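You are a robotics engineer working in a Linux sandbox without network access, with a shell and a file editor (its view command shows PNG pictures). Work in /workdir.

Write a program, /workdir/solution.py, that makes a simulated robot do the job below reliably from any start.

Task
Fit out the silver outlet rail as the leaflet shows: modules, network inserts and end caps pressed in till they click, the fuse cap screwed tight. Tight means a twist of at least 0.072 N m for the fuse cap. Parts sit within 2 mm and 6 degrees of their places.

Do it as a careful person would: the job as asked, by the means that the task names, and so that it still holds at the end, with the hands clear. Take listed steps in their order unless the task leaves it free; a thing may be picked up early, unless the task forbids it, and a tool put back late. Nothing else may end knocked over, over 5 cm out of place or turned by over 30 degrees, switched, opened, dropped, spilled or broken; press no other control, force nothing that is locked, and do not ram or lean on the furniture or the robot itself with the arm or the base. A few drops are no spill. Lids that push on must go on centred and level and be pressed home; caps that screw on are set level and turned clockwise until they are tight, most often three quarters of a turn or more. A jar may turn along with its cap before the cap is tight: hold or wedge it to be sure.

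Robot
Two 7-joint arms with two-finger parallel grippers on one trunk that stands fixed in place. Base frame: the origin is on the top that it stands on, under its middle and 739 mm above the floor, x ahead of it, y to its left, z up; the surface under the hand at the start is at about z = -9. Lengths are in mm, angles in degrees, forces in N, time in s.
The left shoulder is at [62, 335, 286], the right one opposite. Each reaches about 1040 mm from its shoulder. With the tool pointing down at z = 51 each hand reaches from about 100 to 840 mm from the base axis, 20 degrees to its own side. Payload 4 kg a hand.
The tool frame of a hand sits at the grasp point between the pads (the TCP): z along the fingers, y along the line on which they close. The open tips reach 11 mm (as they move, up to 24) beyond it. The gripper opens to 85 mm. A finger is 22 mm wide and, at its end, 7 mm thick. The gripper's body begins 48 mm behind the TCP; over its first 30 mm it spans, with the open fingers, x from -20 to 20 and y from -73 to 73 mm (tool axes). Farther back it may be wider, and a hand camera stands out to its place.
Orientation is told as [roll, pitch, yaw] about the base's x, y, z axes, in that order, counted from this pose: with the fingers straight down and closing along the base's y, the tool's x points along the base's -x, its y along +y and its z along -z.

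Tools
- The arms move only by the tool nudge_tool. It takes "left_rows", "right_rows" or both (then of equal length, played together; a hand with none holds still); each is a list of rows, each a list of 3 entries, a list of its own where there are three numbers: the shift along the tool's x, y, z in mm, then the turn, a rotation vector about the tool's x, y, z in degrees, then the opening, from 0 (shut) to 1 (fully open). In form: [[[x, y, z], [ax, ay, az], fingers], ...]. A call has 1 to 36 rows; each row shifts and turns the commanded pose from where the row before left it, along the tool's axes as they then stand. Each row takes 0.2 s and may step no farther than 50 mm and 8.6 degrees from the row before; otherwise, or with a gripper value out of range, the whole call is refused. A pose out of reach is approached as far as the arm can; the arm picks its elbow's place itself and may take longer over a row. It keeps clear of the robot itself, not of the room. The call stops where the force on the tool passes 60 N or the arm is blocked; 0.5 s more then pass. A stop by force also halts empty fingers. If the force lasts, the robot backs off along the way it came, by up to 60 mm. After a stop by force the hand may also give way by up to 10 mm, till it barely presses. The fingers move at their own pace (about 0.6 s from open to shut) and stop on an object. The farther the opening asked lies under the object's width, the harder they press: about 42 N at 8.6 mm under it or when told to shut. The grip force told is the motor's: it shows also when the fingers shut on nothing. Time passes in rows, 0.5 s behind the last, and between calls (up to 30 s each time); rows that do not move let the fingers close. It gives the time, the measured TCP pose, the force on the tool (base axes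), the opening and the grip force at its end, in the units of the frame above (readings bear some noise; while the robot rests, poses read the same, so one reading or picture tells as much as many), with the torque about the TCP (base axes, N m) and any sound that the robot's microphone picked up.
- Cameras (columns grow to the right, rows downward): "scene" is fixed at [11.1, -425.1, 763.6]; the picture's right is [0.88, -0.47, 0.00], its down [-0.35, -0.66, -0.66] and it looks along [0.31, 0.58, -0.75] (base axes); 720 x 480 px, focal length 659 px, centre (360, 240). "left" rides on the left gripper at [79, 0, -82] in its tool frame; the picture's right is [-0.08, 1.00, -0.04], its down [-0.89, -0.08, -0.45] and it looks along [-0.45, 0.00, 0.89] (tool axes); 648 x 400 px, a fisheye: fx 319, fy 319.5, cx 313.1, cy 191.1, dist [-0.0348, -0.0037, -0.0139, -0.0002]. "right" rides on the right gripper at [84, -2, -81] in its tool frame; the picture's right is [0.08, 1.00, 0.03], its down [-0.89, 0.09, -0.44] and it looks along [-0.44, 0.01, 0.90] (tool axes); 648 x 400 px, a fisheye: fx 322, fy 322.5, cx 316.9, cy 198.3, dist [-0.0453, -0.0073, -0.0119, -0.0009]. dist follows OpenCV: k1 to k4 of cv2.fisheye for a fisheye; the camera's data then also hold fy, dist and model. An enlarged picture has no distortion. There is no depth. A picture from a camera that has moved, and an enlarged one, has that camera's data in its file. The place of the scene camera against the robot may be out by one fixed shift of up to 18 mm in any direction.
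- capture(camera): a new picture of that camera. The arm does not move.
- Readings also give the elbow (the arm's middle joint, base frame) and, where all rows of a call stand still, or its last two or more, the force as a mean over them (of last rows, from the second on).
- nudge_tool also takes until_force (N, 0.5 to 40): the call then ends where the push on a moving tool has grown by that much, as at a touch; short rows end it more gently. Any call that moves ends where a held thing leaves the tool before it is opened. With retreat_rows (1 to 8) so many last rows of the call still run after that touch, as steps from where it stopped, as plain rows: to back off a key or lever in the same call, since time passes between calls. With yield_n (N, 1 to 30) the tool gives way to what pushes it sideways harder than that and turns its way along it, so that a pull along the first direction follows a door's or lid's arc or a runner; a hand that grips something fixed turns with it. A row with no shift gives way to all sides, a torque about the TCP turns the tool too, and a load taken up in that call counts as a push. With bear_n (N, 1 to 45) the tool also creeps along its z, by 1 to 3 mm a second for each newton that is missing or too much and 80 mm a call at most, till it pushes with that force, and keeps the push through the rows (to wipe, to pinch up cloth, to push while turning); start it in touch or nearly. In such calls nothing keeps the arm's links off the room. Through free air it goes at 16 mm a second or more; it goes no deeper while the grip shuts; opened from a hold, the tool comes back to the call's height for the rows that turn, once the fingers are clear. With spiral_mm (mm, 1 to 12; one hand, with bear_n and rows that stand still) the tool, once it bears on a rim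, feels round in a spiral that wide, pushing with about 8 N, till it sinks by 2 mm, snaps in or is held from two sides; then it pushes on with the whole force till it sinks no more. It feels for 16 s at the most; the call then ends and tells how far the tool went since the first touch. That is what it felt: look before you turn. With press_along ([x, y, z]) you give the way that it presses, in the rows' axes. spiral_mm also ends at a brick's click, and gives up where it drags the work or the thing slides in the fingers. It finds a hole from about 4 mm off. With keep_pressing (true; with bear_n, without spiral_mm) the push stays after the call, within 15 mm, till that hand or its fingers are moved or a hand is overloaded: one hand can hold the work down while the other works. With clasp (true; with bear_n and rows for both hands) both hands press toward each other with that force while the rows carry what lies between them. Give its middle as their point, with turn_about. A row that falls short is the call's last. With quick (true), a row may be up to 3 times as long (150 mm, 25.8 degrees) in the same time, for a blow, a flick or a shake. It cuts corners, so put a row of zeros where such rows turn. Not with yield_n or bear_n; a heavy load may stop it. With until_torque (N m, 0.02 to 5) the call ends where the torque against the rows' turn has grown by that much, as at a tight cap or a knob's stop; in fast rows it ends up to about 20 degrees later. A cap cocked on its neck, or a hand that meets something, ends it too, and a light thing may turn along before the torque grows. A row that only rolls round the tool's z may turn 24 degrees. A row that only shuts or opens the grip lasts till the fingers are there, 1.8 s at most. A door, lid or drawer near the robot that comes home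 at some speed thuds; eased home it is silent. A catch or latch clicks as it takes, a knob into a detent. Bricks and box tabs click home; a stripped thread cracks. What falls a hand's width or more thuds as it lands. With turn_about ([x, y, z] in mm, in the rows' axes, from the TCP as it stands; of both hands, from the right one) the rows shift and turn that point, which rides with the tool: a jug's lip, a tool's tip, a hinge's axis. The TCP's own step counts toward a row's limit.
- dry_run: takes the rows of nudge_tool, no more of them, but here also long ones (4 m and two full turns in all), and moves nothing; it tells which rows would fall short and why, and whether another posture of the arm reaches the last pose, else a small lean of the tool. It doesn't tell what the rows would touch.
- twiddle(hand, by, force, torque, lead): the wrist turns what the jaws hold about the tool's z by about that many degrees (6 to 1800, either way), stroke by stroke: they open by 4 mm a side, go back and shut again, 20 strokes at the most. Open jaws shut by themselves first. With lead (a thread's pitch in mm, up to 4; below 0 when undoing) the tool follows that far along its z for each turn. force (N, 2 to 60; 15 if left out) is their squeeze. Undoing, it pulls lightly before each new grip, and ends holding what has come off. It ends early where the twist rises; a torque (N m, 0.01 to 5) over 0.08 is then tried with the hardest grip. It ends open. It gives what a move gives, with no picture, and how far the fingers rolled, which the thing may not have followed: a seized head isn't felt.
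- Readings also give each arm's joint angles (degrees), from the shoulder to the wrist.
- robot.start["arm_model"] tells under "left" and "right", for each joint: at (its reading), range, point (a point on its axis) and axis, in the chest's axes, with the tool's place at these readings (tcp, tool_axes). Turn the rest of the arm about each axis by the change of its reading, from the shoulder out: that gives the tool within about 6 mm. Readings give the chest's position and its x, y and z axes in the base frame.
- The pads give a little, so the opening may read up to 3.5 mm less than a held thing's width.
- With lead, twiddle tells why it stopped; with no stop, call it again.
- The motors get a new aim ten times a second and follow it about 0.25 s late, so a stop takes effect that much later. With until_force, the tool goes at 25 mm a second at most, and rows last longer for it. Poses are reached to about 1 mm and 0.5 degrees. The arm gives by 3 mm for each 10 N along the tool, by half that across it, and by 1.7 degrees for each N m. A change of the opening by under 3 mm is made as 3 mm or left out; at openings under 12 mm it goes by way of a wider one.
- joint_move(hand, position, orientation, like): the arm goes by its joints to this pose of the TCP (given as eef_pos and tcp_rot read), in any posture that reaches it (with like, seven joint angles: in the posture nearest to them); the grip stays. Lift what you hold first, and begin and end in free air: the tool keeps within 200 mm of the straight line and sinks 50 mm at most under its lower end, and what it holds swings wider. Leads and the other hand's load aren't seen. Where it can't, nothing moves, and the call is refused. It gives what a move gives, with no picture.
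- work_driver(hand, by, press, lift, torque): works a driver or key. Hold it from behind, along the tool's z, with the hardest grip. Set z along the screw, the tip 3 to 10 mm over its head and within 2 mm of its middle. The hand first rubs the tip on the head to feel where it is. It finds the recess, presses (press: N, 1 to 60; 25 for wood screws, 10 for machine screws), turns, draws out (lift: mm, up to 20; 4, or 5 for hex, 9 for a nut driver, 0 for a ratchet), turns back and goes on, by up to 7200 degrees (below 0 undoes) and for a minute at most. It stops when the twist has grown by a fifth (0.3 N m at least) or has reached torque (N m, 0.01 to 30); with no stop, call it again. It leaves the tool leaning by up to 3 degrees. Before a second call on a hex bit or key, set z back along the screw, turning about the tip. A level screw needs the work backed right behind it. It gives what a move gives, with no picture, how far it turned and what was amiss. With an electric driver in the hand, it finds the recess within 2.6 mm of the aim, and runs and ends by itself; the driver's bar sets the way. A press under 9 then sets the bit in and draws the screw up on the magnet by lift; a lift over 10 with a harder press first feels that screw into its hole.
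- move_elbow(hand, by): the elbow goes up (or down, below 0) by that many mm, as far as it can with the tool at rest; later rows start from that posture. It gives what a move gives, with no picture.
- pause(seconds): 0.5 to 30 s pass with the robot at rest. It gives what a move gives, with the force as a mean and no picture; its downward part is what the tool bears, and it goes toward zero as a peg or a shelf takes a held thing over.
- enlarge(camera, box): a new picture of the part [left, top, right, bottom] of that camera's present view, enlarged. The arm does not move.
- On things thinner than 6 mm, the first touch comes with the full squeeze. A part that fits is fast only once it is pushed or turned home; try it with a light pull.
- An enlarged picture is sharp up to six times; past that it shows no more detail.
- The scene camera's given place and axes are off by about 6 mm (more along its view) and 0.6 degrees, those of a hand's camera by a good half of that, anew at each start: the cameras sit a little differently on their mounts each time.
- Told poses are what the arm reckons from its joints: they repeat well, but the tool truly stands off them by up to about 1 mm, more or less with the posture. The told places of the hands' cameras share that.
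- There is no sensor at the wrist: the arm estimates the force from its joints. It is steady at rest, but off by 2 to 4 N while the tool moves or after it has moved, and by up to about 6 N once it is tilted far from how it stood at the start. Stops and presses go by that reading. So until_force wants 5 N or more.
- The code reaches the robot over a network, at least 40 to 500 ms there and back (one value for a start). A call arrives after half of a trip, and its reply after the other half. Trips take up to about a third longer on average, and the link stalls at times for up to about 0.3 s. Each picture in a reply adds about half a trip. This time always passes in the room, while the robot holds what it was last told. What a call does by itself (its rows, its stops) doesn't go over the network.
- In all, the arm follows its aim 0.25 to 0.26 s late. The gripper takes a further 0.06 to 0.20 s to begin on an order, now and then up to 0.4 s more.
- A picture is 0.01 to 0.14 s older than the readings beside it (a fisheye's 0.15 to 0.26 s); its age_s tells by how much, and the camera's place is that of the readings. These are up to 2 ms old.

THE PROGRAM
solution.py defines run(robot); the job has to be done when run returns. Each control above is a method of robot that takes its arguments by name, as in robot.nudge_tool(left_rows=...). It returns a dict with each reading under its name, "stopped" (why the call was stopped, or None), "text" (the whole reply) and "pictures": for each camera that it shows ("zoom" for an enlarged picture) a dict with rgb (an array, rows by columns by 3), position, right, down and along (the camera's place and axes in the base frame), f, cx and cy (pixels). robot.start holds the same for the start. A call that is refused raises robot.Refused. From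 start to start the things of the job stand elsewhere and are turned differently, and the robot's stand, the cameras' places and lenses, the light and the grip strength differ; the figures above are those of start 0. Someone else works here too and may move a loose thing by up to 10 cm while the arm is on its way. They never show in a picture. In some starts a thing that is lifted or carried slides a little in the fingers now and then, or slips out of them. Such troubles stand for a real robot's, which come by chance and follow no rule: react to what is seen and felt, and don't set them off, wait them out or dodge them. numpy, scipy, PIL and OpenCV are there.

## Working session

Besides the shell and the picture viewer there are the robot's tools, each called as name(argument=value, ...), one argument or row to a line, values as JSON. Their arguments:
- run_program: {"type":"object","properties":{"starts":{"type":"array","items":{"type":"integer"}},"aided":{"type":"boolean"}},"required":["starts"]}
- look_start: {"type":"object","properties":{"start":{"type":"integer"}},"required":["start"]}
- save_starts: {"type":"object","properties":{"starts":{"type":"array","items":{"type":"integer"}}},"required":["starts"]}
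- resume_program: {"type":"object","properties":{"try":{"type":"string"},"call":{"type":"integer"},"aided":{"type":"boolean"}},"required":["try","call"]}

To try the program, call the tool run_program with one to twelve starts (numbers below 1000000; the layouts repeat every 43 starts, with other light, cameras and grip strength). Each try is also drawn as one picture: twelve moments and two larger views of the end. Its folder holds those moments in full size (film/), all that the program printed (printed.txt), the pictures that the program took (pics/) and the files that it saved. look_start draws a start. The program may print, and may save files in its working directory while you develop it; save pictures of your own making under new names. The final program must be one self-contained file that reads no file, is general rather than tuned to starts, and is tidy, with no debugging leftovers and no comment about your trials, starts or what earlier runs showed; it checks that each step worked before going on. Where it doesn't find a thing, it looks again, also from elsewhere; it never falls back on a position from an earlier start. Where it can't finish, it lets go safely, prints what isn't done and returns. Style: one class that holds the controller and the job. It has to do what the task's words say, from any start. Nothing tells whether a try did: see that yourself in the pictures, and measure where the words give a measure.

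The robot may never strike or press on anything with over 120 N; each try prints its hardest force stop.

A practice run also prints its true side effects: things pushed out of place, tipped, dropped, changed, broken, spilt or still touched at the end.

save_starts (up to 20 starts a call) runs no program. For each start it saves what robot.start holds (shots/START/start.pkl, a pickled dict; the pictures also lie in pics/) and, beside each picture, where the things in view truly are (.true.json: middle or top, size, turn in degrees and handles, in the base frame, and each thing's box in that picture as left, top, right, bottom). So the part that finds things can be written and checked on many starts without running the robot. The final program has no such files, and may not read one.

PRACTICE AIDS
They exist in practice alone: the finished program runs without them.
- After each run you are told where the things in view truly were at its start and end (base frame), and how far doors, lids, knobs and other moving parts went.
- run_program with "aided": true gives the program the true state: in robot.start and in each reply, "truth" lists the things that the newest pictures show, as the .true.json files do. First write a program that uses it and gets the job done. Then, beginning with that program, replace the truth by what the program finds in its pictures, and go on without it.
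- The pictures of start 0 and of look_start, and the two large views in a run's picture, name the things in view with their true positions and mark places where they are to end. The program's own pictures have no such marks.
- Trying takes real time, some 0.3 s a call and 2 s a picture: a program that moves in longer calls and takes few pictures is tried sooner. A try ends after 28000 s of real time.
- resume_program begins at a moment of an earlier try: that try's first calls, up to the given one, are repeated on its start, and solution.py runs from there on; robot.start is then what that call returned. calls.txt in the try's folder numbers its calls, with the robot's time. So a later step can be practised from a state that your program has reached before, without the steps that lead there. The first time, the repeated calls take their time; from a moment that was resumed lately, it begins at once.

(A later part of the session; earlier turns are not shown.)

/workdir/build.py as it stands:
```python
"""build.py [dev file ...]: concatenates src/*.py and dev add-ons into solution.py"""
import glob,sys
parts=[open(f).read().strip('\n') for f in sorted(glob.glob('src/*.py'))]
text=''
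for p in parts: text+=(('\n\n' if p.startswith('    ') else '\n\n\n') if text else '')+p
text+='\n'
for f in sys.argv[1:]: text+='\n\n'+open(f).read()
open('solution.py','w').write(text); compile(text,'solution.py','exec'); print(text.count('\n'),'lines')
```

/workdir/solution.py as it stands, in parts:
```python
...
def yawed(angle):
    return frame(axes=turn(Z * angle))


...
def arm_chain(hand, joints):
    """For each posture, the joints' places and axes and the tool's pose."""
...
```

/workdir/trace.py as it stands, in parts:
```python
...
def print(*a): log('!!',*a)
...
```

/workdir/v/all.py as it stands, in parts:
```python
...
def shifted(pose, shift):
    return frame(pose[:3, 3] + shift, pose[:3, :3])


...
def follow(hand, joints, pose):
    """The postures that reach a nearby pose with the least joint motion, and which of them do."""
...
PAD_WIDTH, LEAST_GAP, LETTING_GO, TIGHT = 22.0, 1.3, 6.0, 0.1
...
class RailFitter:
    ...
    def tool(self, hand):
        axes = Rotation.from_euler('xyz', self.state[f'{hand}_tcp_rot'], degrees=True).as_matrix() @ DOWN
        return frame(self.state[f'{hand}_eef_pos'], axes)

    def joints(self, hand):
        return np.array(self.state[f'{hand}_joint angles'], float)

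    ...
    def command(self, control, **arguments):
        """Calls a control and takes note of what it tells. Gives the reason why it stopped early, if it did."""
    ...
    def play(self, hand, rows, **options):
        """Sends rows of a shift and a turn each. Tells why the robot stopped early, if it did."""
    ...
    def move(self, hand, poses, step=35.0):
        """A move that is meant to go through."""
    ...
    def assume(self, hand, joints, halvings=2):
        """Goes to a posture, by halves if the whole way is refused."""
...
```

```bash
cd /workdir && grep -h "leant" runs/0{2,3}*/log.txt | cut -c1-300 | head -40; sed -n 372,470p runs/039_start222/log.txt | grep -E "twidd|move_|REFUSED|==|!!" | cut -c1-300
```

```text
#3 12s travel<go_to_any joint l [332.6, 123.6, 230.3] [-8.6, 35.8, -10.7] F [2.5, 0.9, -1.0] op 85.1 q [-11  50 -66  87  14  92 132] dq 24 ['the left forearm leant on something, up to 75 N', 'stopped (left hand): the arm was blocked (forearm on something outside)']
#19 78s travel<go_to_any joint l [60.7, 388.3, 1091.9] [-151.1, 17.7, 130.5] F [-5.9, -1.5, 0.0] op 85.3 q [ 35 -30 -22  81 142  78  19] dq 99 ['the left upper arm leant on something, up to 43 N', 'stopped (left hand): the arm was blocked (upper arm on something outside)']
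#20 82s travel<go_to_any joint l [57.5, 281.5, 1000.4] [-140.4, 11.8, 78.2] F [-4.1, -1.0, 1.0] op 85.3 q [ 56 -37 -40  89 114  78  12] dq 9 ['the left upper arm leant on something, up to 24 N']
#47 168s travel<go_to_any joint l [193.5, -428.1, 800.3] [-132.9, -40.5, 11.4] F [-3.2, -1.8, 0.4] op 85.3 q [-90 -62 -69  52 -11 -66  25] dq 76 ['the left forearm leant on something, up to 30 N', 'stopped (left hand): the arm was blocked']
#240 629s screw_tight<advance twidd l by=720 force=25 torque=0.1 lead=1.5 [215.8, 139.5, 69.2] [0.3, -0.5, 5.4] F [0.2, 1.0, -1.1] op 21.1 T [-0.13, 0.14, 0.02] ['the left upper arm leant on something, up to 70 N', 'stopped: the arm was blocked (upper arm on something outside)', 'fingers rolled: 96.
#241 632s screw_tight<advance twidd l by=720 force=25 torque=0.1 lead=1.5 [215.3, 139.2, 70.3] [0.5, -1.0, -1.7] F [-0.6, 0.3, -6.6] op 21.1 T [0.16, -0.02, -0.07] ['the left upper arm leant on something, up to 64 N', 'stopped: the arm was blocked (upper arm on something outside)', 'fingers rolled: 
#242 635s screw_tight<advance twidd l by=720 force=25 torque=0.1 lead=1.5 [215.9, 139.5, 69.7] [0.4, -1.5, -6.5] F [-2.2, 1.2, -6.2] op 21.1 T [0.0, -0.15, 0.09] ['the left upper arm leant on something, up to 99 N', 'stopped: the arm was blocked (upper arm on something outside)', 'fingers rolled: 2.
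#243 638s screw_tight<advance twidd l by=720 force=25 torque=0.1 lead=1.5 [215.9, 139.5, 69.8] [0.4, -1.6, -7.0] F [-1.3, 1.8, -6.9] op 21.1 T [0.02, -0.11, 0.03] ['the left upper arm leant on something, up to 80 N', 'stopped: the arm was blocked', 'fingers rolled: 0.0', 'strokes: 0']
#244 639s move<withdraw nudge l rows=2 [215.3, 139.6, 85.0] [0.4, -1.6, -7.1] F [-0.5, 0.6, -2.5] op 32.1 ['the left upper arm leant on something, up to 43 N']
#252 656s screw_tight<advance twidd l by=720 force=25 torque=0.1 lead=1.5 [214.7, 139.8, 68.4] [0.6, -0.4, -72.1] F [-0.8, -0.2, -0.2] op 21.1 T [-0.17, -0.22, 0.17] ['the left upper arm leant on something, up to 48 N', 'stopped: the arm was blocked (upper arm on something outside)', 'fingers rolled
#253 659s screw_tight<advance twidd l by=720 force=25 torque=0.1 lead=1.5 [214.3, 139.0, 69.3] [1.3, -0.4, -76.0] F [-0.7, 1.0, 0.9] op 21.1 T [-0.08, -0.04, 0.04] ['the left upper arm leant on something, up to 61 N', 'stopped: the arm was blocked (upper arm on something outside)', 'fingers rolled: 
#254 662s screw_tight<advance twidd l by=720 force=25 torque=0.1 lead=1.5 [214.1, 139.1, 69.4] [1.8, -0.5, -79.2] F [-1.2, 0.2, 0.4] op 21.1 T [-0.21, -0.16, 0.05] ['the left upper arm leant on something, up to 61 N', 'stopped: the arm was blocked (upper arm on something outside)', 'fingers rolled: 
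#255 666s screw_tight<advance twidd l by=720 force=25 torque=0.1 lead=1.5 [213.0, 139.2, 69.3] [2.1, -0.4, -82.0] F [0.0, 0.6, -0.4] op 21.1 T [0.02, -0.06, -0.01] ['the left upper arm leant on something, up to 49 N', 'stopped: the arm was blocked (upper arm on something outside)', 'fingers rolled: 
#256 667s move<withdraw nudge l rows=2 [212.0, 138.6, 86.4] [2.2, -0.4, -82.0] F [-0.8, -0.6, -1.8] op 32.1 ['the left upper arm leant on something, up to 29 N']
#258 686s swing<travel joint l [216.0, 140.6, 97.9] [0.1, 0.0, -82.0] F [-0.4, -0.4, -1.5] op 32.1 q [  39   16  -14  139    9   26 -159] dq 2 ['the left upper arm leant on something, up to 22 N']
#263 700s screw_tight<advance twidd l by=720 force=25 torque=0.1 lead=1.5 [215.8, 138.7, 68.3] [0.2, 1.2, 154.7] F [-0.3, -0.4, -0.1] op 21.1 T [-0.05, 0.14, -0.02] ['the left upper arm leant on something, up to 87 N', 'stopped: the arm was blocked (upper arm on something outside)', 'fingers rolled:
#264 703s screw_tight<advance twidd l by=720 force=25 torque=0.1 lead=1.5 [214.0, 138.3, 68.9] [-0.1, 1.4, 148.6] F [-0.8, 0.3, -1.4] op 21.1 T [0.15, -0.06, -0.01] ['the left upper arm leant on something, up to 62 N', 'stopped: the arm was blocked (upper arm on something outside)', 'fingers rolled:
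#265 706s screw_tight<advance twidd l by=720 force=25 torque=0.1 lead=1.5 [213.7, 138.0, 70.0] [-0.7, 1.8, 140.2] F [-0.5, 0.8, -2.5] op 21.1 T [-0.04, 0.05, -0.01] ['the left upper arm leant on something, up to 65 N', 'stopped: the arm was blocked (upper arm on something outside)', 'fingers rolled:
#266 710s screw_tight<advance twidd l by=720 force=25 torque=0.1 lead=1.5 [212.8, 137.9, 70.2] [-1.4, 2.1, 131.2] F [0.1, 1.4, -0.9] op 21.1 T [0.08, 0.21, -0.06] ['the left upper arm leant on something, up to 63 N', 'stopped: the arm was blocked (upper arm on something outside)', 'fingers rolled: 2
#267 711s move<withdraw nudge l rows=2 [211.8, 137.7, 85.6] [-1.4, 2.1, 131.2] F [-1.3, 0.5, -1.9] op 32.1 ['the left upper arm leant on something, up to 27 N']
#275 729s screw_tight<advance twidd l by=720 force=25 torque=0.1 lead=1.5 [214.5, 138.3, 69.3] [-0.3, -0.8, 22.4] F [0.1, 1.4, -3.3] op 21.1 T [0.07, 0.09, 0.07] ['the left upper arm leant on something, up to 65 N', 'stopped: the arm was blocked (upper arm on something outside)', 'fingers rolled: 99
#276 732s screw_tight<advance twidd l by=720 force=25 torque=0.1 lead=1.5 [213.5, 138.2, 68.8] [-0.6, -1.3, 15.4] F [-1.0, 0.0, -0.4] op 21.1 T [0.15, -0.1, -0.01] ['the left upper arm leant on something, up to 62 N', 'stopped: the arm was blocked (upper arm on something outside)', 'fingers rolled: 
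#277 736s screw_tight<advance twidd l by=720 force=25 torque=0.1 lead=1.5 [212.1, 137.9, 70.0] [-0.2, -2.0, 6.5] F [-0.3, 1.1, -6.4] op 21.1 T [-0.18, -0.09, -0.01] ['the left upper arm leant on something, up to 69 N', 'stopped: the arm was blocked (upper arm on something outside)', 'fingers rolled:
#278 739s screw_tight<advance twidd l by=720 force=25 torque=0.1 lead=1.5 [213.0, 138.3, 69.1] [-0.4, -2.1, 6.1] F [-1.0, 2.5, -5.3] op 21.1 T [-0.1, 0.05, 0.04] ['the left upper arm leant on something, up to 63 N', 'stopped: the arm was blocked', 'fingers rolled: 0.0', 'strokes: 0']
#279 740s move<withdraw nudge l rows=2 [212.7, 138.5, 85.6] [-0.4, -2.2, 6.1] F [-0.6, -0.7, -2.7] op 32.1 ['the left upper arm leant on something, up to 39 N']
#287 757s screw_tight<advance twidd l by=720 force=25 torque=0.1 lead=1.5 [213.8, 137.2, 68.5] [-0.2, 0.0, -68.3] F [-1.2, 0.5, -1.2] op 21.1 T [0.01, -0.17, -0.02] ['the left upper arm leant on something, up to 36 N', 'stopped: the arm was blocked', 'fingers rolled: 67.0', 'strokes: 2']
#288 760s screw_tight<advance twidd l by=720 force=25 torque=0.1 lead=1.5 [214.0, 136.3, 68.8] [0.4, -0.4, -71.4] F [-1.5, -0.4, -1.5] op 21.1 T [0.07, -0.23, -0.09] ['the left upper arm leant on something, up to 56 N', 'stopped: the arm was blocked (upper arm on something outside)', 'fingers rolled
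#289 764s screw_tight<advance twidd l by=720 force=25 torque=0.1 lead=1.5 [212.6, 135.8, 68.9] [0.7, -0.6, -74.4] F [-1.1, 0.3, -1.2] op 21.1 T [-0.01, -0.11, 0.13] ['the left upper arm leant on something, up to 52 N', 'stopped: the arm was blocked (upper arm on something outside)', 'fingers rolled:
#290 767s screw_tight<advance twidd l by=720 force=25 torque=0.1 lead=1.5 [211.9, 135.5, 69.8] [1.2, -0.5, -77.5] F [-1.5, 0.4, -3.2] op 21.1 T [0.14, -0.14, -0.04] ['the left upper arm leant on something, up to 60 N', 'stopped: the arm was blocked (upper arm on something outside)', 'fingers rolled:
#291 768s move<withdraw nudge l rows=2 [211.3, 135.5, 86.1] [1.1, -0.5, -77.2] F [-0.6, 0.4, -1.9] op 32.1 ['the left upper arm leant on something, up to 25 N']
#300 804s screw_tight<advance twidd l by=720 force=25 torque=0.1 lead=1.5 [215.1, 136.5, 69.5] [-0.6, 0.6, 159.8] F [-0.3, -0.7, -4.0] op 21.1 T [-0.09, 0.12, -0.1] ['the left upper arm leant on something, up to 59 N', 'stopped: the arm was blocked (upper arm on something outside)', 'fingers rolled:
#301 807s screw_tight<advance twidd l by=720 force=25 torque=0.1 lead=1.5 [214.8, 135.9, 70.1] [-0.8, 0.8, 155.0] F [0.0, 1.4, -6.1] op 21.1 T [-0.04, 0.12, -0.14] ['the left upper arm leant on something, up to 64 N', 'stopped: the arm was blocked (upper arm on something outside)', 'fingers rolled: 
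#302 810s screw_tight<advance twidd l by=720 force=25 torque=0.1 lead=1.5 [214.6, 135.5, 70.8] [-1.2, 0.9, 150.1] F [-0.1, 2.1, -2.7] op 21.1 T [-0.12, 0.14, -0.04] ['the left upper arm leant on something, up to 67 N', 'stopped: the arm was blocked (upper arm on something outside)', 'fingers rolled:
#303 814s screw_tight<advance twidd l by=720 force=25 torque=0.1 lead=1.5 [213.7, 135.0, 71.6] [-1.6, 1.0, 144.7] F [-0.7, 1.4, -6.5] op 21.1 T [0.0, 0.01, -0.02] ['the left upper arm leant on something, up to 63 N', 'stopped: the arm was blocked (upper arm on something outside)', 'fingers rolled: 1
#304 815s move<withdraw nudge l rows=1 [212.5, 135.1, 85.7] [-1.6, 1.1, 144.8] F [-0.1, -0.4, -0.9] op 32.1 ['the left upper arm leant on something, up to 19 N']
#312 833s screw_tight<advance twidd l by=720 force=25 torque=0.1 lead=1.5 [210.6, 136.8, 68.5] [-0.6, -0.1, 38.2] F [0.2, 1.1, -2.5] op 21.1 T [-0.28, -0.04, -0.03] ['the left upper arm leant on something, up to 52 N', 'stopped: the arm was blocked (upper arm on something outside)', 'fingers rolled:
#313 836s screw_tight<advance twidd l by=720 force=25 torque=0.1 lead=1.5 [210.2, 136.4, 69.4] [-0.8, -1.0, 27.5] F [-0.4, 0.9, -3.3] op 21.1 T [0.08, 0.12, -0.1] ['the left upper arm leant on something, up to 69 N', 'stopped: the arm was blocked (upper arm on something outside)', 'fingers rolled: 2
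#314 840s screw_tight<advance twidd l by=720 force=25 torque=0.1 lead=1.5 [209.5, 137.0, 70.0] [-0.8, -1.5, 21.3] F [-0.5, 1.9, -1.6] op 21.1 T [-0.11, 0.01, -0.08] ['the left upper arm leant on something, up to 58 N', 'stopped: the arm was blocked (upper arm on something outside)', 'fingers rolled:
#315 843s screw_tight<advance twidd l by=720 force=25 torque=0.1 lead=1.5 [208.8, 137.0, 70.3] [-0.7, -2.1, 14.6] F [-1.0, 0.4, -1.3] op 21.1 T [0.09, -0.1, 0.03] ['the left upper arm leant on something, up to 57 N', 'stopped: the arm was blocked (upper arm on something outside)', 'fingers rolled: 1
#316 845s move<withdraw nudge l rows=2 [207.2, 136.9, 85.8] [-0.6, -2.0, 14.9] F [0.2, -0.3, -2.8] op 32.1 ['the left upper arm leant on something, up to 22 N']
== @325 fuse cap 630s
#299 646s screw_tight<advance twidd l by=90 force=25 torque=0.1 lead=1 [208.2, 73.2, 78.2] [0.0, 0.0, 68.8] F [0.3, -0.8, 1.0] op 35.2 T [-0.12, -0.24, 0.03] ['fingers rolled: 90.0', 'strokes: 2']
#301 650s command<command move_ l by=-40 [206.2, 71.8, 78.3] [0.3, -0.6, 158.9] F [1.0, -0.2, 1.1] op 35.2 ['left hand out of reach, approached as far as the arm can: row 1', 'the left forearm leant on something, up to 64 N', 'stopped (left hand): the arm was blocked (forearm on something outside)']
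#301 REFUSED nudge_tool left the left arm touched something 0 [ 17.  38. -60. 130.  53.  41. -94.]
!! fuse cap: the left arm touched something
== @335 fuse cap 650s
#310 668s screw_tight<advance twidd l by=90 force=25 torque=0.1 lead=1 [208.2, 72.5, 78.7] [0.1, 0.1, 68.8] F [0.9, -0.4, 1.1] op 35.2 T [-0.15, -0.16, 0.03] ['fingers rolled: 90.0', 'strokes: 2']
#312 673s command<command move_ l by=-40 [207.0, 71.7, 77.9] [0.0, -0.4, 158.7] F [0.5, 0.7, 0.9] op 35.2 ['left hand out of reach, approached as far as the arm can: row 1', 'the left forearm leant on something, up to 60 N', 'stopped (left hand): the arm was blocked (forearm on something outside)']
#312 REFUSED nudge_tool left the left arm touched something 0 [ 18.  38. -60. 130.  53.  42. -95.]
!! fuse cap: the left arm touched something
== @346 fuse cap 673s
#322 691s screw_tight<advance twidd l by=90 force=25 torque=0.1 lead=1 [208.3, 72.0, 78.5] [-0.2, 0.0, 68.6] F [-0.1, -0.6, 0.6] op 35.2 T [-0.19, -0.05, -0.11] ['fingers rolled: 90.0', 'strokes: 2']
#324 695s command<command move_ l by=-40 [205.7, 71.8, 78.4] [-0.1, -0.5, 158.4] F [0.6, -1.1, 0.1] op 35.2 ['left hand out of reach, approached as far as the arm can: row 1', 'the left forearm leant on something, up to 64 N', 'stopped (left hand): the arm was blocked (forearm on something outside)'
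#324 REFUSED nudge_tool left the left arm touched something 0 [ 18.  38. -59. 130.  52.  41. -94.]
!! fuse cap: the left arm touched something
== @358 fuse cap 695s
#332 713s screw_tight<advance twidd l by=90 force=25 torque=0.1 lead=1 [208.2, 73.5, 79.1] [-0.2, 0.1, 68.4] F [1.3, 0.1, -0.1] op 34.8 T [-0.31, 0.08, -0.06] ['fingers rolled: 90.0', 'strokes: 2']
#334 717s command<command move_ l by=-40 [207.8, 71.8, 79.1] [-0.2, -0.1, 158.3] F [0.9, -0.6, 0.6] op 34.8 ['the left forearm leant on something, up to 40 N']
#334 REFUSED nudge_tool left the left arm touched something 0 [  14.   44.  -68.  130.   59.   49. -101.]
!! fuse cap: the left arm touched something
== @368 fuse cap 717s
#344 735s screw_tight<advance twidd l by=90 force=25 torque=0.1 lead=1 [208.0, 72.2, 78.4] [-0.2, -0.3, 68.5] F [0.2, -0.1, 0.4] op 34.8 T [-0.24, -0.14, -0.03] ['fingers rolled: 90.0', 'strokes: 2']
#346 740s command<command move_ l by=-40 [207.5, 72.6, 77.0] [0.2, -0.6, 158.6] F [0.7, 0.2, 0.7] op 34.8 ['left hand out of reach, approached as far as the arm can: row 1', 'the left forearm leant on something, up to 64 N', 'stopped (left hand): the arm was blocked (forearm on something outside)']
#346 REFUSED nudge_tool left the left arm touched something 0 [ 18.  38. -59. 130.  53.  41. -94.]
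!! fuse cap: the left arm touched something
== @380 fuse cap 740s
#355 764s screw_tight<advance twidd l by=90 force=25 torque=0.1 lead=1 [207.6, 71.9, 79.1] [0.1, 0.1, 73.5] F [1.1, -0.8, 0.3] op 34.8 T [-0.04, 0.01, 0.16] ['fingers rolled: 63.0', 'strokes: 3', 'stopped: the twist at the wrist rose to the torque asked for']
#357 767s screw_tight<advance move_ l by=-23.899999999999977 [207.3, 72.4, 78.9] [0.0, -0.1, 158.6] F [-0.2, -1.1, 0.7] op 34.8 
#358 779s screw_tight<advance twidd l by=90 force=25 torque=0.1 lead=1 [208.6, 71.8, 78.7] [-0.1, -0.1, 155.1] F [0.4, 0.0, -0.1] op 34.8 T [-0.2, -0.06, 0.11] ['fingers rolled: 2.0', 'strokes: 2', 'stopped: the twist at the wrist rose to the torque asked for']
== @394 insert 780s
```

```bash
cd /workdir && sed -n 270,294p runs/039_start222/calls.txt | cut -c1-400; cat runs/039_start222/printed.txt | head; cat t_res.py st.py; cat t_cap.py
```

```text
270 516.5 s joint_move
271 518.4 s joint_move
272 519.4 s nudge_tool
273 521.4 s nudge_tool
274 522.5 s nudge_tool
275 523.5 s nudge_tool
276 531.0 s twiddle
277 536.0 s nudge_tool
278 536.8 s move_elbow
279 537.7 s nudge_tool
280 538.7 s nudge_tool
281 540.0 s move_elbow
282 540.9 s nudge_tool
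283 542.0 s nudge_tool
284 544.3 s joint_move
285 546.8 s joint_move
286 547.8 s nudge_tool
287 549.8 s nudge_tool
288 551.0 s nudge_tool
289 551.9 s nudge_tool
290 559.1 s twiddle
291 562.7 s nudge_tool
292 564.0 s move_elbow
293 564.8 s nudge_tool
294 565.8 s nudge_tool
import pickle
def resumed(robot,run,n):
    np.set_printoptions(precision=1,suppress=True,linewidth=200)
    b=RailFitter.__new__(RailFitter); d=pickle.load(open('/workdir/runs/%s/s%04d.pkl'%(run,n),'rb'))
    vars(b).update(d); b.bare_rail=scaled(rail_shape(),b.scale); b.robot=robot; b.memo={}
    k=int(run.split('start')[1]); s0=pickle.load(open('/workdir/shots/%d/start.pkl'%k,'rb'))
    b.state={**s0,**robot.start}; robot.start['pictures']=s0['pictures']
    for p in b.parts: p.shape=scaled(part_shape(p.kind),b.scale); p.holds=holds_of(p.kind,p.shape)
    b.attainable={h:elbow_range(h,b.joints(h),b.room) for h in MIRROR}
    return b
from fake import *
def restore(run,n):
    k=int(run.split('start')[1]); f=Fake(k if k<87 else k%43); b=RailFitter(f); d=pickle.load(open('runs/%s/s%04d.pkl'%(run,n),'rb'))
    vars(b).update(d); b.bare_rail=scaled(rail_shape(),b.scale)
    for p in b.parts: p.shape=scaled(part_shape(p.kind),b.scale); p.holds=holds_of(p.kind,p.shape)
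    for h in MIRROR: f.q[h]=b.joints(h); f.op[h]=b.opening(h)
    b.attainable={h:elbow_range(h,b.joints(h),b.room) for h in MIRROR}
    return f,b
def run(robot):
    np.set_printoptions(precision=0,suppress=True,linewidth=200)
    b=RailFitter.__new__(RailFitter); b.robot=robot; b.state=robot.start; h='left'; b.asked={'right':85,'left':0}; b.load={'left':[],'right':[]}; b.clicked=False; b.leaning=[]
    a=b.joints(h); e=np.array([53,61,-6,80,32,95,-163.])
    def go(q):
        t=b.state['time']
        try: b.assume(h,q,0); print(q,b.joints(h),'%.1f'%(b.state['time']-t),b.state['left_eef_pos'])
        except Setback as x: print(q,x)
    for q in np.linspace(a,e,7)[1:]: go(q)
    go((a+e)/2); go(a); go((a+e)/2); go(e); go(a)
```

View /workdir/runs/039_start222/film.png

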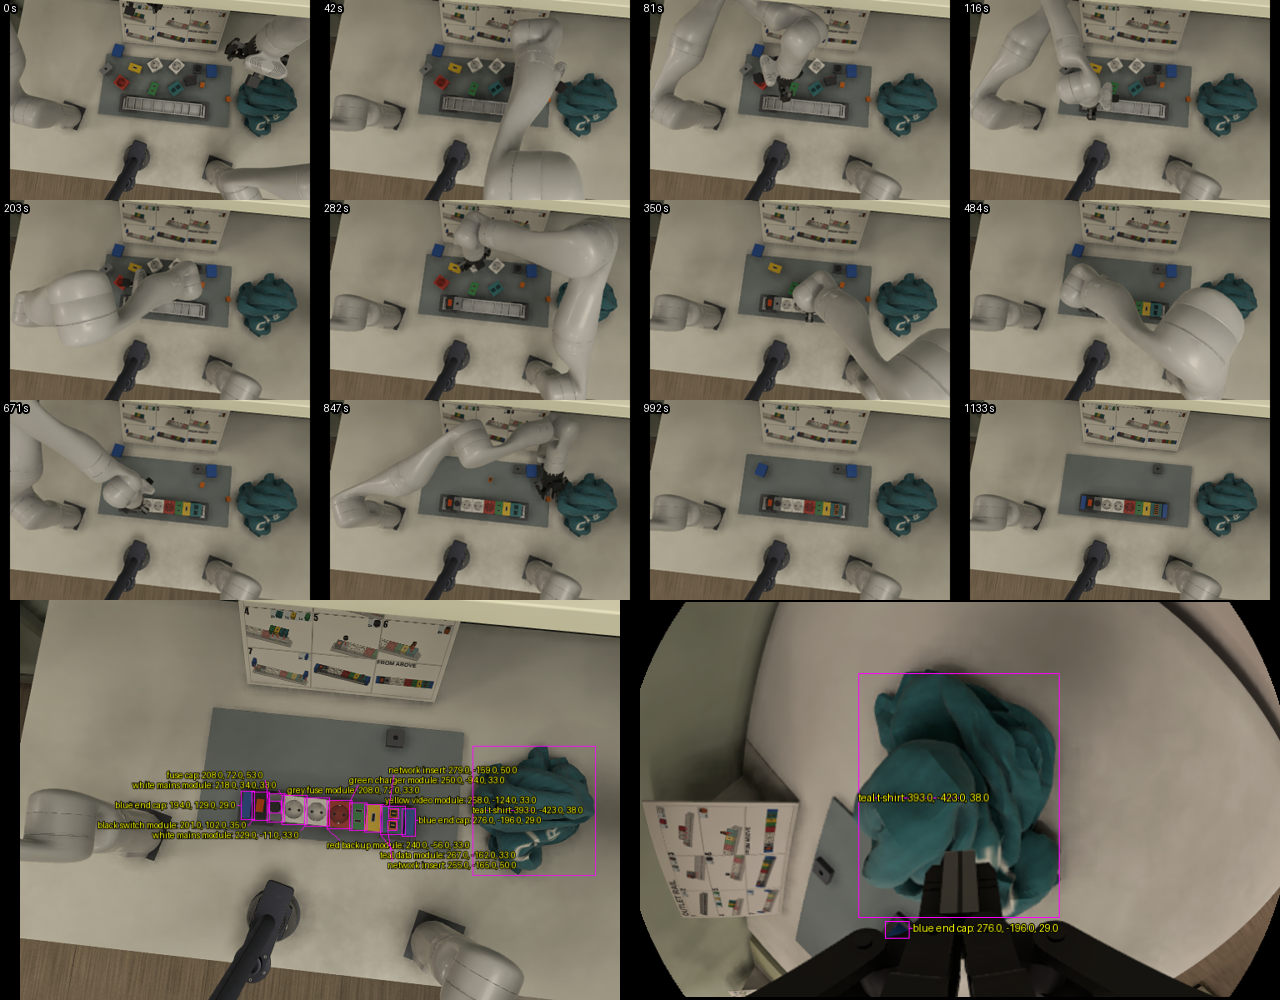

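```bash
cd /workdir && cat > t_cap.py <<'E'
def run(robot):
    np.set_printoptions(precision=0,suppress=True,linewidth=200)
    b=RailFitter.__new__(RailFitter); b.robot=robot; b.state=robot.start; h='left'; b.asked={'right':85,'left':35}; b.load={'left':[],'right':[]}; b.clicked=False; b.leaning=[]
    def show(t): print(t,b.joints(h),b.state['left_elbow'],b.state['left_eef_pos'],b.state['left_tcp_rot'],'%.1f'%b.state['time'],[x for x in b.state['text'].split('\n') if 'leant' in x or 'reach' in x or 'elbow ' in x or 'stopped' in x])
    show('start'); a=b.joints(h); tool=b.tool(h)
    def back():
        b.move(h,[shifted(b.tool(h),Z*20)]); show(' up')
        q=follow(h,a[None],shifted(tool,Z*20))[0][0]
        for j in np.linspace(b.joints(h),q,3)[1:]: b.assume(h,j); show(' joint')
        b.move(h,[tool]); show(' down')
    b.command('twiddle',hand=h,by=90,force=25,torque=TIGHT,lead=1); show('twiddle')
    try:
        for k in range(4):
            b.play(h,[(np.zeros(3),Z*-7.5)]*3); show(' rows')
    except Setback as e: show(str(e))
    back()
    b.command('twiddle',hand=h,by=90,force=25,torque=TIGHT,lead=1); show('twiddle')
    back()
    b.command('twiddle',hand=h,by=45,force=25,torque=TIGHT,lead=1); show('twiddle45')
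    back()
    try:
        for k in range(4):
            b.play(h,[(np.zeros(3),Z*7.5)]*3); show(' rows fwd')
        for k in range(4):
            b.play(h,[(np.zeros(3),Z*-7.5)]*3); show(' rows back')
    except Setback as e: show(str(e))
    back()
    try:
        b.play(h,[(np.zeros(3),Z*3)]*30); show(' slow fwd')
        b.play(h,[(np.zeros(3),Z*-3)]*30); show(' slow back')
        b.play(h,[(np.zeros(3),Z*0)]*30); show(' still')
    except Setback as e: show(str(e))
E
python build.py t_cap.py
```

```text
2090 lines
```

resume_program(
  try="039_start222",
  call=275,
)

```text
start 222: the program crashed; ended at 539 s after 7 calls; force stops 0; side effects: the hand isn't clear of pw switch; picture: runs/040_start222/film.png
truly, at the start (base frame, mm): black switch module middle [380.0, -103.0, 18.0], turned -149.0 degrees; grey fuse module middle [302.0, 254.0, 21.0], turned -117.0 degrees; white mains module middle [390.0, 63.0, 21.0], turned 51.0 degrees; white mains module middle [417.0, -25.0, 21.0], turned -113.0 degrees; red backup module middle [270.0, 171.0, 21.0], turned 163.0 degrees; green charger module middle [291.0, 34.0, 21.0], turned -91.0 degrees; yellow video module middle [349.0, 139.0, 21.0], turned -180.0 degrees; teal data module middle [324.0, -54.0, 21.0], turned -125.0 degrees; fuse cap middle [442.0, -115.0, 19.0], turned -147.0 degrees; network insert middle [382.0, -155.0, 11.0], turned -174.0 degrees; blue end cap middle [401.0, 243.0, 11.0], turned 14.0 degrees; network insert middle [362.0, -279.0, 11.0], turned -114.0 degrees; blue end cap middle [454.0, -173.0, 13.0], turned 114.0 degrees; outlet rail leaflet middle [595.0, 57.0, 130.0], turned -76.0 degrees; outlet kit board middle [310.0, -14.0, 7.0],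 turned -76.0 degrees; teal t-shirt middle [393.0, -423.0, 38.0], its own corners (two of the hem, then the upper outer ends) [[535.0, -432.0, -1.0], [397.0, -441.0, -1.0], [457.0, -327.0, 0.0], [480.0, -482.0, -2.0]], the middle of its top edge [255.0, -448.0, 6.0], 13% lying open
truly, at the end (base frame, mm): black switch module middle [201.0, 103.0, 35.0], turned -76.0 degrees; grey fuse module middle [208.0, 73.0, 33.0], turned -76.0 degrees; white mains module middle [217.0, 35.0, 33.0], turned 104.0 degrees; white mains module middle [229.0, -10.0, 33.0], turned -76.0 degrees; red backup module middle [240.0, -56.0, 33.0], turned 105.0 degrees; green charger module middle [250.0, -93.0, 33.0], turned -76.0 degrees; yellow video module middle [258.0, -123.0, 33.0], turned 104.0 degrees; teal data module middle [267.0, -161.0, 33.0], turned -76.0 degrees; fuse cap middle [208.0, 73.0, 57.0], turned 137.0 degrees; network insert middle [382.0, -155.0, 11.0], turned -170.0 degrees; blue end cap middle [402.0, 244.0, 11.0], turned 14.0 degrees; network insert middle [362.0, -279.0, 11.0], turned -129.0 degrees; blue end cap middle [454.0, -173.0, 13.0], turned 120.0 degrees; outlet rail middle [234.0, -33.0, 21.0], turned -76.0 degrees; outlet kit board middle [310.0, -14.0, 7.0], turned -76.0 degrees; teal t-shirt middle [393.0, -423.0, 38.0], its own corners (two of the hem, then the upper outer ends) [[535.0, -432.0, -1.0], [397.0, -441.0, -1.0], [457.0, -327.0, 0.0], [480.0, -482.0, -2.0]], the middle of its top edge [255.0, -448.0, 6.0], 13% lying open
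start [ 12.  50. -75. 130.  63.  55. -81.] [372.0, 277.0, 562.9] [208.0, 72.4, 79.2] [0.2, -0.2, 133.2] 523.5 []
twiddle [ 12.  48. -74. 130.  63.  54.  10.] [365.9, 275.8, 570.0] [208.5, 72.5, 78.9] [0.1, 0.1, 43.2] 531.0 []
 rows [ 14.  44. -68. 130.  59.  49.  -9.] [343.2, 271.0, 592.1] [208.1, 72.4, 79.1] [0.1, 0.0, 66.1] 532.1 []
 rows [ 16.  41. -64. 130.  56.  45. -28.] [324.1, 265.7, 608.0] [208.3, 72.4, 78.4] [0.2, 0.0, 88.4] 533.3 []
 rows [ 18.  37. -58. 130.  52.  40. -45.] [298.9, 259.0, 624.9] [208.2, 72.5, 78.6] [0.2, -0.1, 110.8] 534.5 []
the left arm touched something [ 20.  36. -54. 130.  49.  38. -59.] [289.1, 253.0, 631.0] [206.9, 71.6, 76.3] [0.6, -0.4, 127.6] 538.1 ['left hand out of reach, approached as far as the arm can: row 1', 'the left forearm leant on something, up to 56 N', 'stopped (left hand): the arm was blocked; the commanded pose is now the measured one']
Traceback (most recent call last):
  File "solution.py", line 2074, in run
    back()
    ~~~~^^
  File "solution.py", line 2065, in back
    b.move(h,[shifted(b.tool(h),Z*20)]); show(' up')
    ~~~~~~^^^^^^^^^^^^^^^^^^^^^^^^^^^^^
  File "solution.py", line 1225, in move
    raise Setback(f'the {hand} hand did not arrive: {stopped}')
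<run_path>.Setback: the left hand did not arrive: stopped in row 1 (left hand): the arm was blocked (forearm on something outside); the commanded pose is now the measured one
```

```bash
cd /workdir && python - <<'E'
s=open('t_cap.py').read()
s=s.replace("""    try:
        for k in range(4):
            b.play(h,[(np.zeros(3),Z*-7.5)]*3); show(' rows')
    except Setback as e: show(str(e))
""","",1)
s=s.replace("""        for k in range(4):
            b.play(h,[(np.zeros(3),Z*-7.5)]*3); show(' rows back')""","""        for k in range(3):
            b.play(h,[(np.zeros(3),Z*-7.5)]*3); show(' rows back')""")
s=s.replace("Z*-3)]*30","Z*-3)]*20")
s+="""    back()
    b.command('twiddle',hand=h,by=90,force=25,torque=TIGHT,lead=1); show('twiddle')
    for j in np.linspace(b.joints(h),a,3)[1:]: b.assume(h,j); show(' joint in place')
    b.command('twiddle',hand=h,by=90,force=25,torque=TIGHT,lead=1); show('twiddle')
    b.assume(h,a); show(' joint in place')
"""
open('t_cap.py','w').write(s)
E
python build.py t_cap.py
```

```text
2091 lines
```

resume_program(
  try="039_start222",
  call=275,
)

```text
start 222: the program ran to its end; ended at 626 s after 38 calls; force stops 0; side effects: the hand isn't clear of pw switch; picture: runs/041_start222/film.png
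truly, at the start (base frame, mm): black switch module middle [380.0, -103.0, 18.0], turned -149.0 degrees; grey fuse module middle [302.0, 254.0, 21.0], turned -117.0 degrees; white mains module middle [390.0, 63.0, 21.0], turned 51.0 degrees; white mains module middle [417.0, -25.0, 21.0], turned -113.0 degrees; red backup module middle [270.0, 171.0, 21.0], turned 163.0 degrees; green charger module middle [291.0, 34.0, 21.0], turned -91.0 degrees; yellow video module middle [349.0, 139.0, 21.0], turned -180.0 degrees; teal data module middle [324.0, -54.0, 21.0], turned -125.0 degrees; fuse cap middle [442.0, -115.0, 19.0], turned -147.0 degrees; network insert middle [382.0, -155.0, 11.0], turned -174.0 degrees; blue end cap middle [401.0, 243.0, 11.0], turned 14.0 degrees; network insert middle [362.0, -279.0, 11.0], turned -114.0 degrees; blue end cap middle [454.0, -173.0, 13.0], turned 114.0 degrees; outlet rail leaflet middle [595.0, 57.0, 130.0], turned -76.0 degrees; outlet kit board middle [310.0, -14.0, 7.0], turned -76.0 degrees; teal t-shirt middle [393.0, -423.0, 38.0], its own corners (two of the hem, then the upper outer ends) [[535.0, -432.0, -1.0], [397.0, -441.0, -1.0], [457.0, -327.0, 0.0], [480.0, -482.0, -2.0]], the middle of its top edge [255.0, -448.0, 6.0], 13% lying open
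truly, at the end (base frame, mm): black switch module middle [201.0, 103.0, 35.0], turned -76.0 degrees; grey fuse module middle [208.0, 73.0, 33.0], turned -76.0 degrees; white mains module middle [217.0, 35.0, 33.0], turned 104.0 degrees; white mains module middle [229.0, -10.0, 33.0], turned -76.0 degrees; red backup module middle [240.0, -56.0, 33.0], turned 105.0 degrees; green charger module middle [250.0, -93.0, 33.0], turned -76.0 degrees; yellow video module middle [258.0, -123.0, 33.0], turned 104.0 degrees; teal data module middle [267.0, -161.0, 33.0], turned -76.0 degrees; fuse cap middle [208.0, 73.0, 56.0], turned -176.0 degrees; network insert middle [382.0, -155.0, 11.0], turned -170.0 degrees; blue end cap middle [402.0, 244.0, 11.0], turned 14.0 degrees; network insert middle [362.0, -279.0, 11.0], turned -129.0 degrees; blue end cap middle [454.0, -173.0, 13.0], turned 120.0 degrees; outlet rail middle [234.0, -33.0, 21.0], turned -76.0 degrees; outlet kit board middle [310.0, -14.0, 7.0], turned -76.0 degrees; teal t-shirt middle [393.0, -423.0, 38.0], its own corners (two of the hem, then the upper outer ends) [[535.0, -432.0, -1.0], [397.0, -441.0, -1.0], [457.0, -327.0, 0.0], [480.0, -482.0, -2.0]], the middle of its top edge [255.0, -448.0, 6.0], 13% lying open
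 61. -39.] [394.1, 279.0, 536.9] [208.2, 71.7, 79.8] [0.2, 0.0, 88.3] 567.5 []
 rows fwd [ 10.  58. -83. 130.  68.  65. -19.] [410.1, 279.0, 514.9] [208.7, 72.0, 79.6] [0.2, 0.0, 65.6] 568.7 []
 rows fwd [ 10.  62. -86. 130.  69.  69.   1.] [423.1, 278.0, 491.9] [208.6, 71.9, 78.9] [0.2, 0.2, 43.4] 569.8 []
 rows back [ 10.  58. -83. 130.  68.  65. -19.] [409.0, 279.0, 516.0] [208.4, 71.6, 79.5] [0.1, 0.0, 65.9] 571.0 []
 rows back [ 11.  54. -80. 130.  66.  61. -40.] [394.0, 277.9, 535.9] [208.6, 71.6, 79.1] [0.1, 0.0, 88.6] 572.2 []
 rows back [ 11.  51. -76. 130.  64.  56. -59.] [377.1, 277.0, 557.0] [208.3, 71.6, 79.4] [0.1, -0.1, 110.8] 573.3 []
 up [  9.  48. -79. 129.  60.  58. -56.] [368.8, 291.0, 568.9] [208.8, 72.5, 99.6] [0.1, 0.0, 110.7] 574.1 []
 joint [ 10.  46. -76. 129.  58.  55. -64.] [352.7, 288.8, 584.9] [208.9, 72.1, 100.0] [0.1, -0.1, 121.9] 575.3 []
 joint [ 10.  45. -76. 129.  57.  54. -76.] [351.0, 288.9, 587.2] [207.6, 72.6, 99.2] [0.1, -0.1, 133.1] 576.6 []
 down [ 13.  47. -72. 130.  61.  52. -78.] [356.9, 273.2, 578.0] [207.9, 71.9, 78.9] [0.1, -0.2, 133.0] 577.5 []
 slow fwd [ 10.  61. -86. 130.  69.  69.   2.] [422.1, 279.0, 494.9] [208.4, 72.4, 79.3] [0.4, 0.2, 43.1] 584.1 []
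 slow back [ 11.  52. -77. 130.  64.  57. -52.] [382.0, 278.9, 552.0] [208.2, 72.1, 79.1] [0.4, 0.0, 103.3] 588.6 []
 still [ 11.  52. -77. 130.  64.  57. -52.] [383.0, 279.1, 551.0] [208.3, 72.2, 79.1] [0.5, 0.0, 103.2] 595.2 []
 up [  9.  50. -81. 129.  61.  60. -50.] [376.9, 293.1, 560.0] [208.4, 72.7, 99.2] [0.4, 0.0, 103.2] 596.0 []
 joint [  9.  47. -78. 129.  58.  56. -62.] [361.2, 292.1, 578.0] [207.9, 72.9, 99.5] [0.4, -0.1, 118.2] 597.3 []
 joint [ 10.  45. -76. 129.  57.  54. -75.] [351.0, 290.1, 587.1] [207.6, 72.8, 98.8] [0.3, -0.2, 133.2] 598.8 []
 down [ 12.  47. -72. 130.  61.  52. -78.] [356.9, 276.0, 578.9] [208.1, 72.2, 79.9] [0.4, -0.2, 133.1] 599.7 []
twiddle [ 12.  47. -72. 130.  62.  52.  11.] [357.1, 273.9, 579.0] [208.3, 72.3, 79.7] [0.0, 0.0, 43.1] 607.2 []
 joint in place [ 13.  46. -71. 130.  61.  51. -33.] [352.9, 273.9, 582.2] [208.3, 72.1, 79.6] [0.1, 0.0, 88.2] 610.2 []
 joint in place [ 12.  47. -72. 130.  61.  52. -78.] [359.1, 274.9, 577.1] [208.3, 71.8, 79.1] [0.2, -0.2, 133.2] 613.2 []
twiddle [ 12.  49. -74. 130.  63.  54.  10.] [369.1, 274.9, 566.0] [207.9, 71.8, 78.9] [0.2, 0.0, 42.9] 621.2 []
 joint in place [ 12.  47. -72. 130.  61.  52. -78.] [360.0, 276.0, 577.0] [207.9, 72.2, 79.8] [0.3, -0.3, 132.9] 626.4 []
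```

```bash
cd /workdir && head -22 runs/041_start222/printed.txt; for r in runs/03[69]_*; do echo $r $(grep -B8 -m1 twidd $r/log.txt | grep -o " q \[.*\]" | tail -1) $(grep -m1 twidd $r/log.txt | cut -d' ' -f5) $(grep -o "move_ . by=[-0-9]*" $r/log.txt | cut -d= -f2 | head -8); done
```

```text
start [ 12.  50. -75. 130.  63.  55. -81.] [372.0, 277.0, 562.9] [208.0, 72.4, 79.2] [0.2, -0.2, 133.2] 523.5 []
twiddle [ 12.  48. -74. 130.  63.  54.  10.] [365.9, 275.8, 570.0] [208.5, 72.5, 78.9] [0.1, 0.1, 43.2] 531.0 []
 up [ 10.  46. -77. 129.  58.  56.  13.] [358.0, 290.1, 581.2] [208.3, 72.5, 99.2] [0.0, 0.1, 43.1] 531.7 []
 joint [  9.  47. -77. 129.  58.  56. -32.] [359.1, 290.7, 579.0] [208.1, 72.5, 99.1] [0.3, 0.1, 88.2] 534.8 []
 joint [ 10.  45. -76. 129.  57.  54. -75.] [349.9, 290.0, 587.9] [208.2, 72.3, 99.5] [0.3, -0.1, 133.4] 537.7 []
 down [ 12.  47. -72. 130.  61.  51. -78.] [356.0, 274.0, 579.1] [206.7, 73.0, 78.8] [0.2, -0.3, 132.8] 538.6 []
twiddle [ 12.  47. -72. 130.  62.  52.  12.] [359.0, 275.1, 577.0] [208.4, 72.6, 78.5] [0.3, 0.1, 43.0] 546.0 []
 up [ 10.  45. -76. 129.  57.  54.  15.] [350.0, 288.8, 587.9] [208.7, 73.0, 99.3] [0.2, 0.1, 42.9] 546.8 []
 joint [ 10.  46. -77. 129.  58.  56. -32.] [357.1, 288.1, 580.8] [207.8, 72.8, 98.8] [0.1, -0.2, 88.2] 549.9 []
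 joint [ 10.  45. -75. 129.  57.  54. -75.] [351.2, 290.1, 587.9] [208.0, 72.9, 99.0] [0.3, -0.3, 133.2] 552.9 []
 down [ 12.  47. -71. 130.  61.  51. -78.] [356.0, 273.9, 578.8] [207.5, 72.3, 79.1] [0.3, -0.3, 133.2] 553.6 []
twiddle45 [ 14.  44. -69. 130.  59.  49. -31.] [343.9, 270.9, 591.0] [208.3, 72.9, 79.1] [0.1, -0.2, 88.3] 559.7 []
 up [ 11.  42. -72. 129.  55.  51. -28.] [333.9, 285.0, 602.0] [207.3, 72.7, 99.7] [0.0, -0.2, 88.3] 560.5 []
 joint [ 11.  43. -73. 129.  55.  52. -51.] [337.9, 286.1, 598.9] [206.8, 73.3, 98.8] [0.2, -0.3, 110.6] 562.4 []
 joint [ 10.  45. -76. 129.  57.  54. -75.] [350.9, 288.9, 587.0] [207.5, 73.0, 98.9] [0.3, -0.3, 133.1] 564.4 []
 down [ 12.  47. -71. 130.  61.  52. -78.] [357.0, 274.1, 578.9] [207.8, 71.7, 79.1] [0.3, -0.4, 133.1] 565.2 []
 rows fwd [ 11.  51. -76. 130.  64.  57. -59.] [376.9, 277.0, 556.8] [208.4, 71.8, 79.7] [0.1, -0.1, 110.7] 566.3 []
 rows fwd [ 10.  54. -80. 130.  66.  61. -39.] [394.1, 279.0, 536.9] [208.2, 71.7, 79.8] [0.2, 0.0, 88.3] 567.5 []
 rows fwd [ 10.  58. -83. 130.  68.  65. -19.] [410.1, 279.0, 514.9] [208.7, 72.0, 79.6] [0.2, 0.0, 65.6] 568.7 []
 rows fwd [ 10.  62. -86. 130.  69.  69.   1.] [423.1, 278.0, 491.9] [208.6, 71.9, 78.9] [0.2, 0.2, 43.4] 569.8 []
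 rows back [ 10.  58. -83. 130.  68.  65. -19.] [409.0, 279.0, 516.0] [208.4, 71.6, 79.5] [0.1, 0.0, 65.9] 571.0 []
 rows back [ 11.  54. -80. 130.  66.  61. -40.] [394.0, 277.9, 535.9] [208.6, 71.6, 79.1] [0.1, 0.0, 88.6] 572.2 []
runs/036_start215 r -83 -92 -90 -86 -85 -92 -89 -85
runs/036_start216 q [ 71 45 93 138 -54 60 -167] l -20 -32 -27 -21 -28 -19 -26 -18
runs/036_start217 q [ 48 58 -55 71 47 73 116] r -19 -13 -12 -15 -13 -17 -12
runs/036_start218 q [ 46 58 -54 75 47 70 103] r -40 -14 -13 -17 -15 -20 -15 -13
runs/036_start219 q [ 10 79 -103 121 74 96 166] r -101 -103 -106 -98 -106 -100 -104 -105
runs/036_start220 q [ 26 62 -78 101 -116 -74 154] r -16 -15 -16 -17 -18 -17 -16 -16
runs/036_start221 q [ -6 42 -70 126 -126 -52 -152] l -58 -58 -58 -58 -58 -58 -59 -58
runs/039_start222 q [ 9 47 -80 128 58 59 -78] l -40 -40 -40 -40 -40 -40 -40 -40
runs/039_start223 q [ 15 72 -96 117 71 87 104] r -90 -96 -97 -97 -99 -90 -94 -95
runs/039_start224 q [ 15 72 -100 122 -110 -89 139] r -99 -103 -97 -102 -98 -102 -96 -103
runs/039_start225 q [ 11 49 -75 118 -124 -62 -155] l -76 -76 -75 -75 -76 -76 -75 -76
runs/039_start226 q [ 21 61 -80 104 -116 -75 150] r -17 -18 -19 -20 -21 -20 -18 -20
runs/039_start227 q [ 50 42 -36 95 -150 -53 -162] l -13 -12 -12 -13 -13
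runs/039_start228 q [ 37 56 -56 81 48 68 165] r
runs/039_start229 q [ 14 73 -101 123 -110 -89 128] r -111 -111 -109 -108 -109 -110 -28 -114
```

```bash
cd /workdir && python build.py >/dev/null && cat > t_m.py <<'E'
from solution import *
np.set_printoptions(precision=0,suppress=True)
D=[('left',[71,45,93,138,-54,60,-167],25),('right',[48,58,-55,71,47,73,116],15),('right',[10,79,-103,121,74,96,166],100),('right',[26,62,-78,101,-116,-74,154],16),('left',[-6,42,-70,126,-126,-52,-152],58),('left',[9,47,-80,128,58,59,-78],80),('right',[15,72,-96,117,71,87,104],95),('right',[15,72,-100,122,-110,-89,139],100),('left',[11,49,-75,118,-124,-62,-155],76),('right',[21,61,-80,104,-116,-75,150],19),('left',[50,42,-36,95,-150,-53,-162],12),('right',[37,56,-56,81,48,68,165],5),('right',[14,73,-101,123,-110,-89,128],110),('left',[39,16,-14,139,9,26,-159],-1)]
for h,q,B in D:
    q=np.array([q],float); p,_,t=arm_chain(h,q); t=shifted(t[0],-30*Z); q=follow(h,q,t)[0]; e0=arm_chain(h,q)[0][0,3]
    for a in range(5,91,5): q=follow(h,q,t@yawed(a))[0]
    e=arm_chain(h,q)[0][0,3]
    print(h,'B',B,'elbow',e0,'m',e-e0,q[0],t[:3,3])
E
python t_m.py
```

```text
left B 25 elbow [196.  45. 565.] m [-10.  89.  72.] [ 60.  33.  66. 140. -52.  38. -87.] [311. 277.  77.]
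right B 15 elbow [308. -66. 500.] m [-50.   8.  38.] [ 55.  54. -35.  73.  32.  62.  35.] [238. 225.  88.]
right B 100 elbow [ 472. -269.  350.] m [-13. -11.  60.] [  9.  74. -92. 123.  75.  84.  78.] [257. -47.  67.]
right B 16 elbow [ 401. -170.  473.] m [-48.   6.  65.] [  31.   54.  -61.  103. -124.  -59.   70.] [240.  86.  70.]
left B 58 elbow [351. 351. 589.] m [ 59.  33. -76.] [  -7.   58.  -80.  128. -111.  -65.  -77.] [299. 124.  72.]
left B 80 elbow [371. 273. 564.] m [ 58.   0. -83.] [ 11.  63. -88. 130.  70.  72.  -1.] [211.  69.  79.]
right B 95 elbow [ 453. -233.  402.] m [-26.  -7.  69.] [ 15.  65. -83. 119.  70.  72.  17.] [233.  -9.  72.]
right B 100 elbow [ 453. -233.  401.] m [-27. -12.  74.] [  15.   64.  -86.  124. -110.  -74.   52.] [215. -32.  81.]
left B 76 elbow [379. 265. 552.] m [ 54.   6. -80.] [  11.   65.  -85.  120. -111.  -74.  -77.] [252.  32.  81.]
right B 19 elbow [ 411. -201.  479.] m [-50.   7.  67.] [  26.   53.  -62.  106. -124.  -59.   66.] [260.  57.  78.]
left B 12 elbow [249. 106. 588.] m [ 70.  12. -46.] [  41.   53.  -55.   96. -129.  -59.  -88.] [ 209. -128.   74.]
right B 5 elbow [ 347. -121.  512.] m [-56.  18.  43.] [ 46.  51. -35.  83.  32.  56.  85.] [293. 163.  74.]
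right B 110 elbow [ 457. -240.  394.] m [-26. -13.  75.] [  13.   65.  -88.  125. -110.  -74.   42.] [213. -37.  79.]
left B -1 elbow [179. 230. 677.] m [ 50.  35. -11.] [  23.   26.  -36.  141.   40.   23. -102.] [214. 141.  68.]
```

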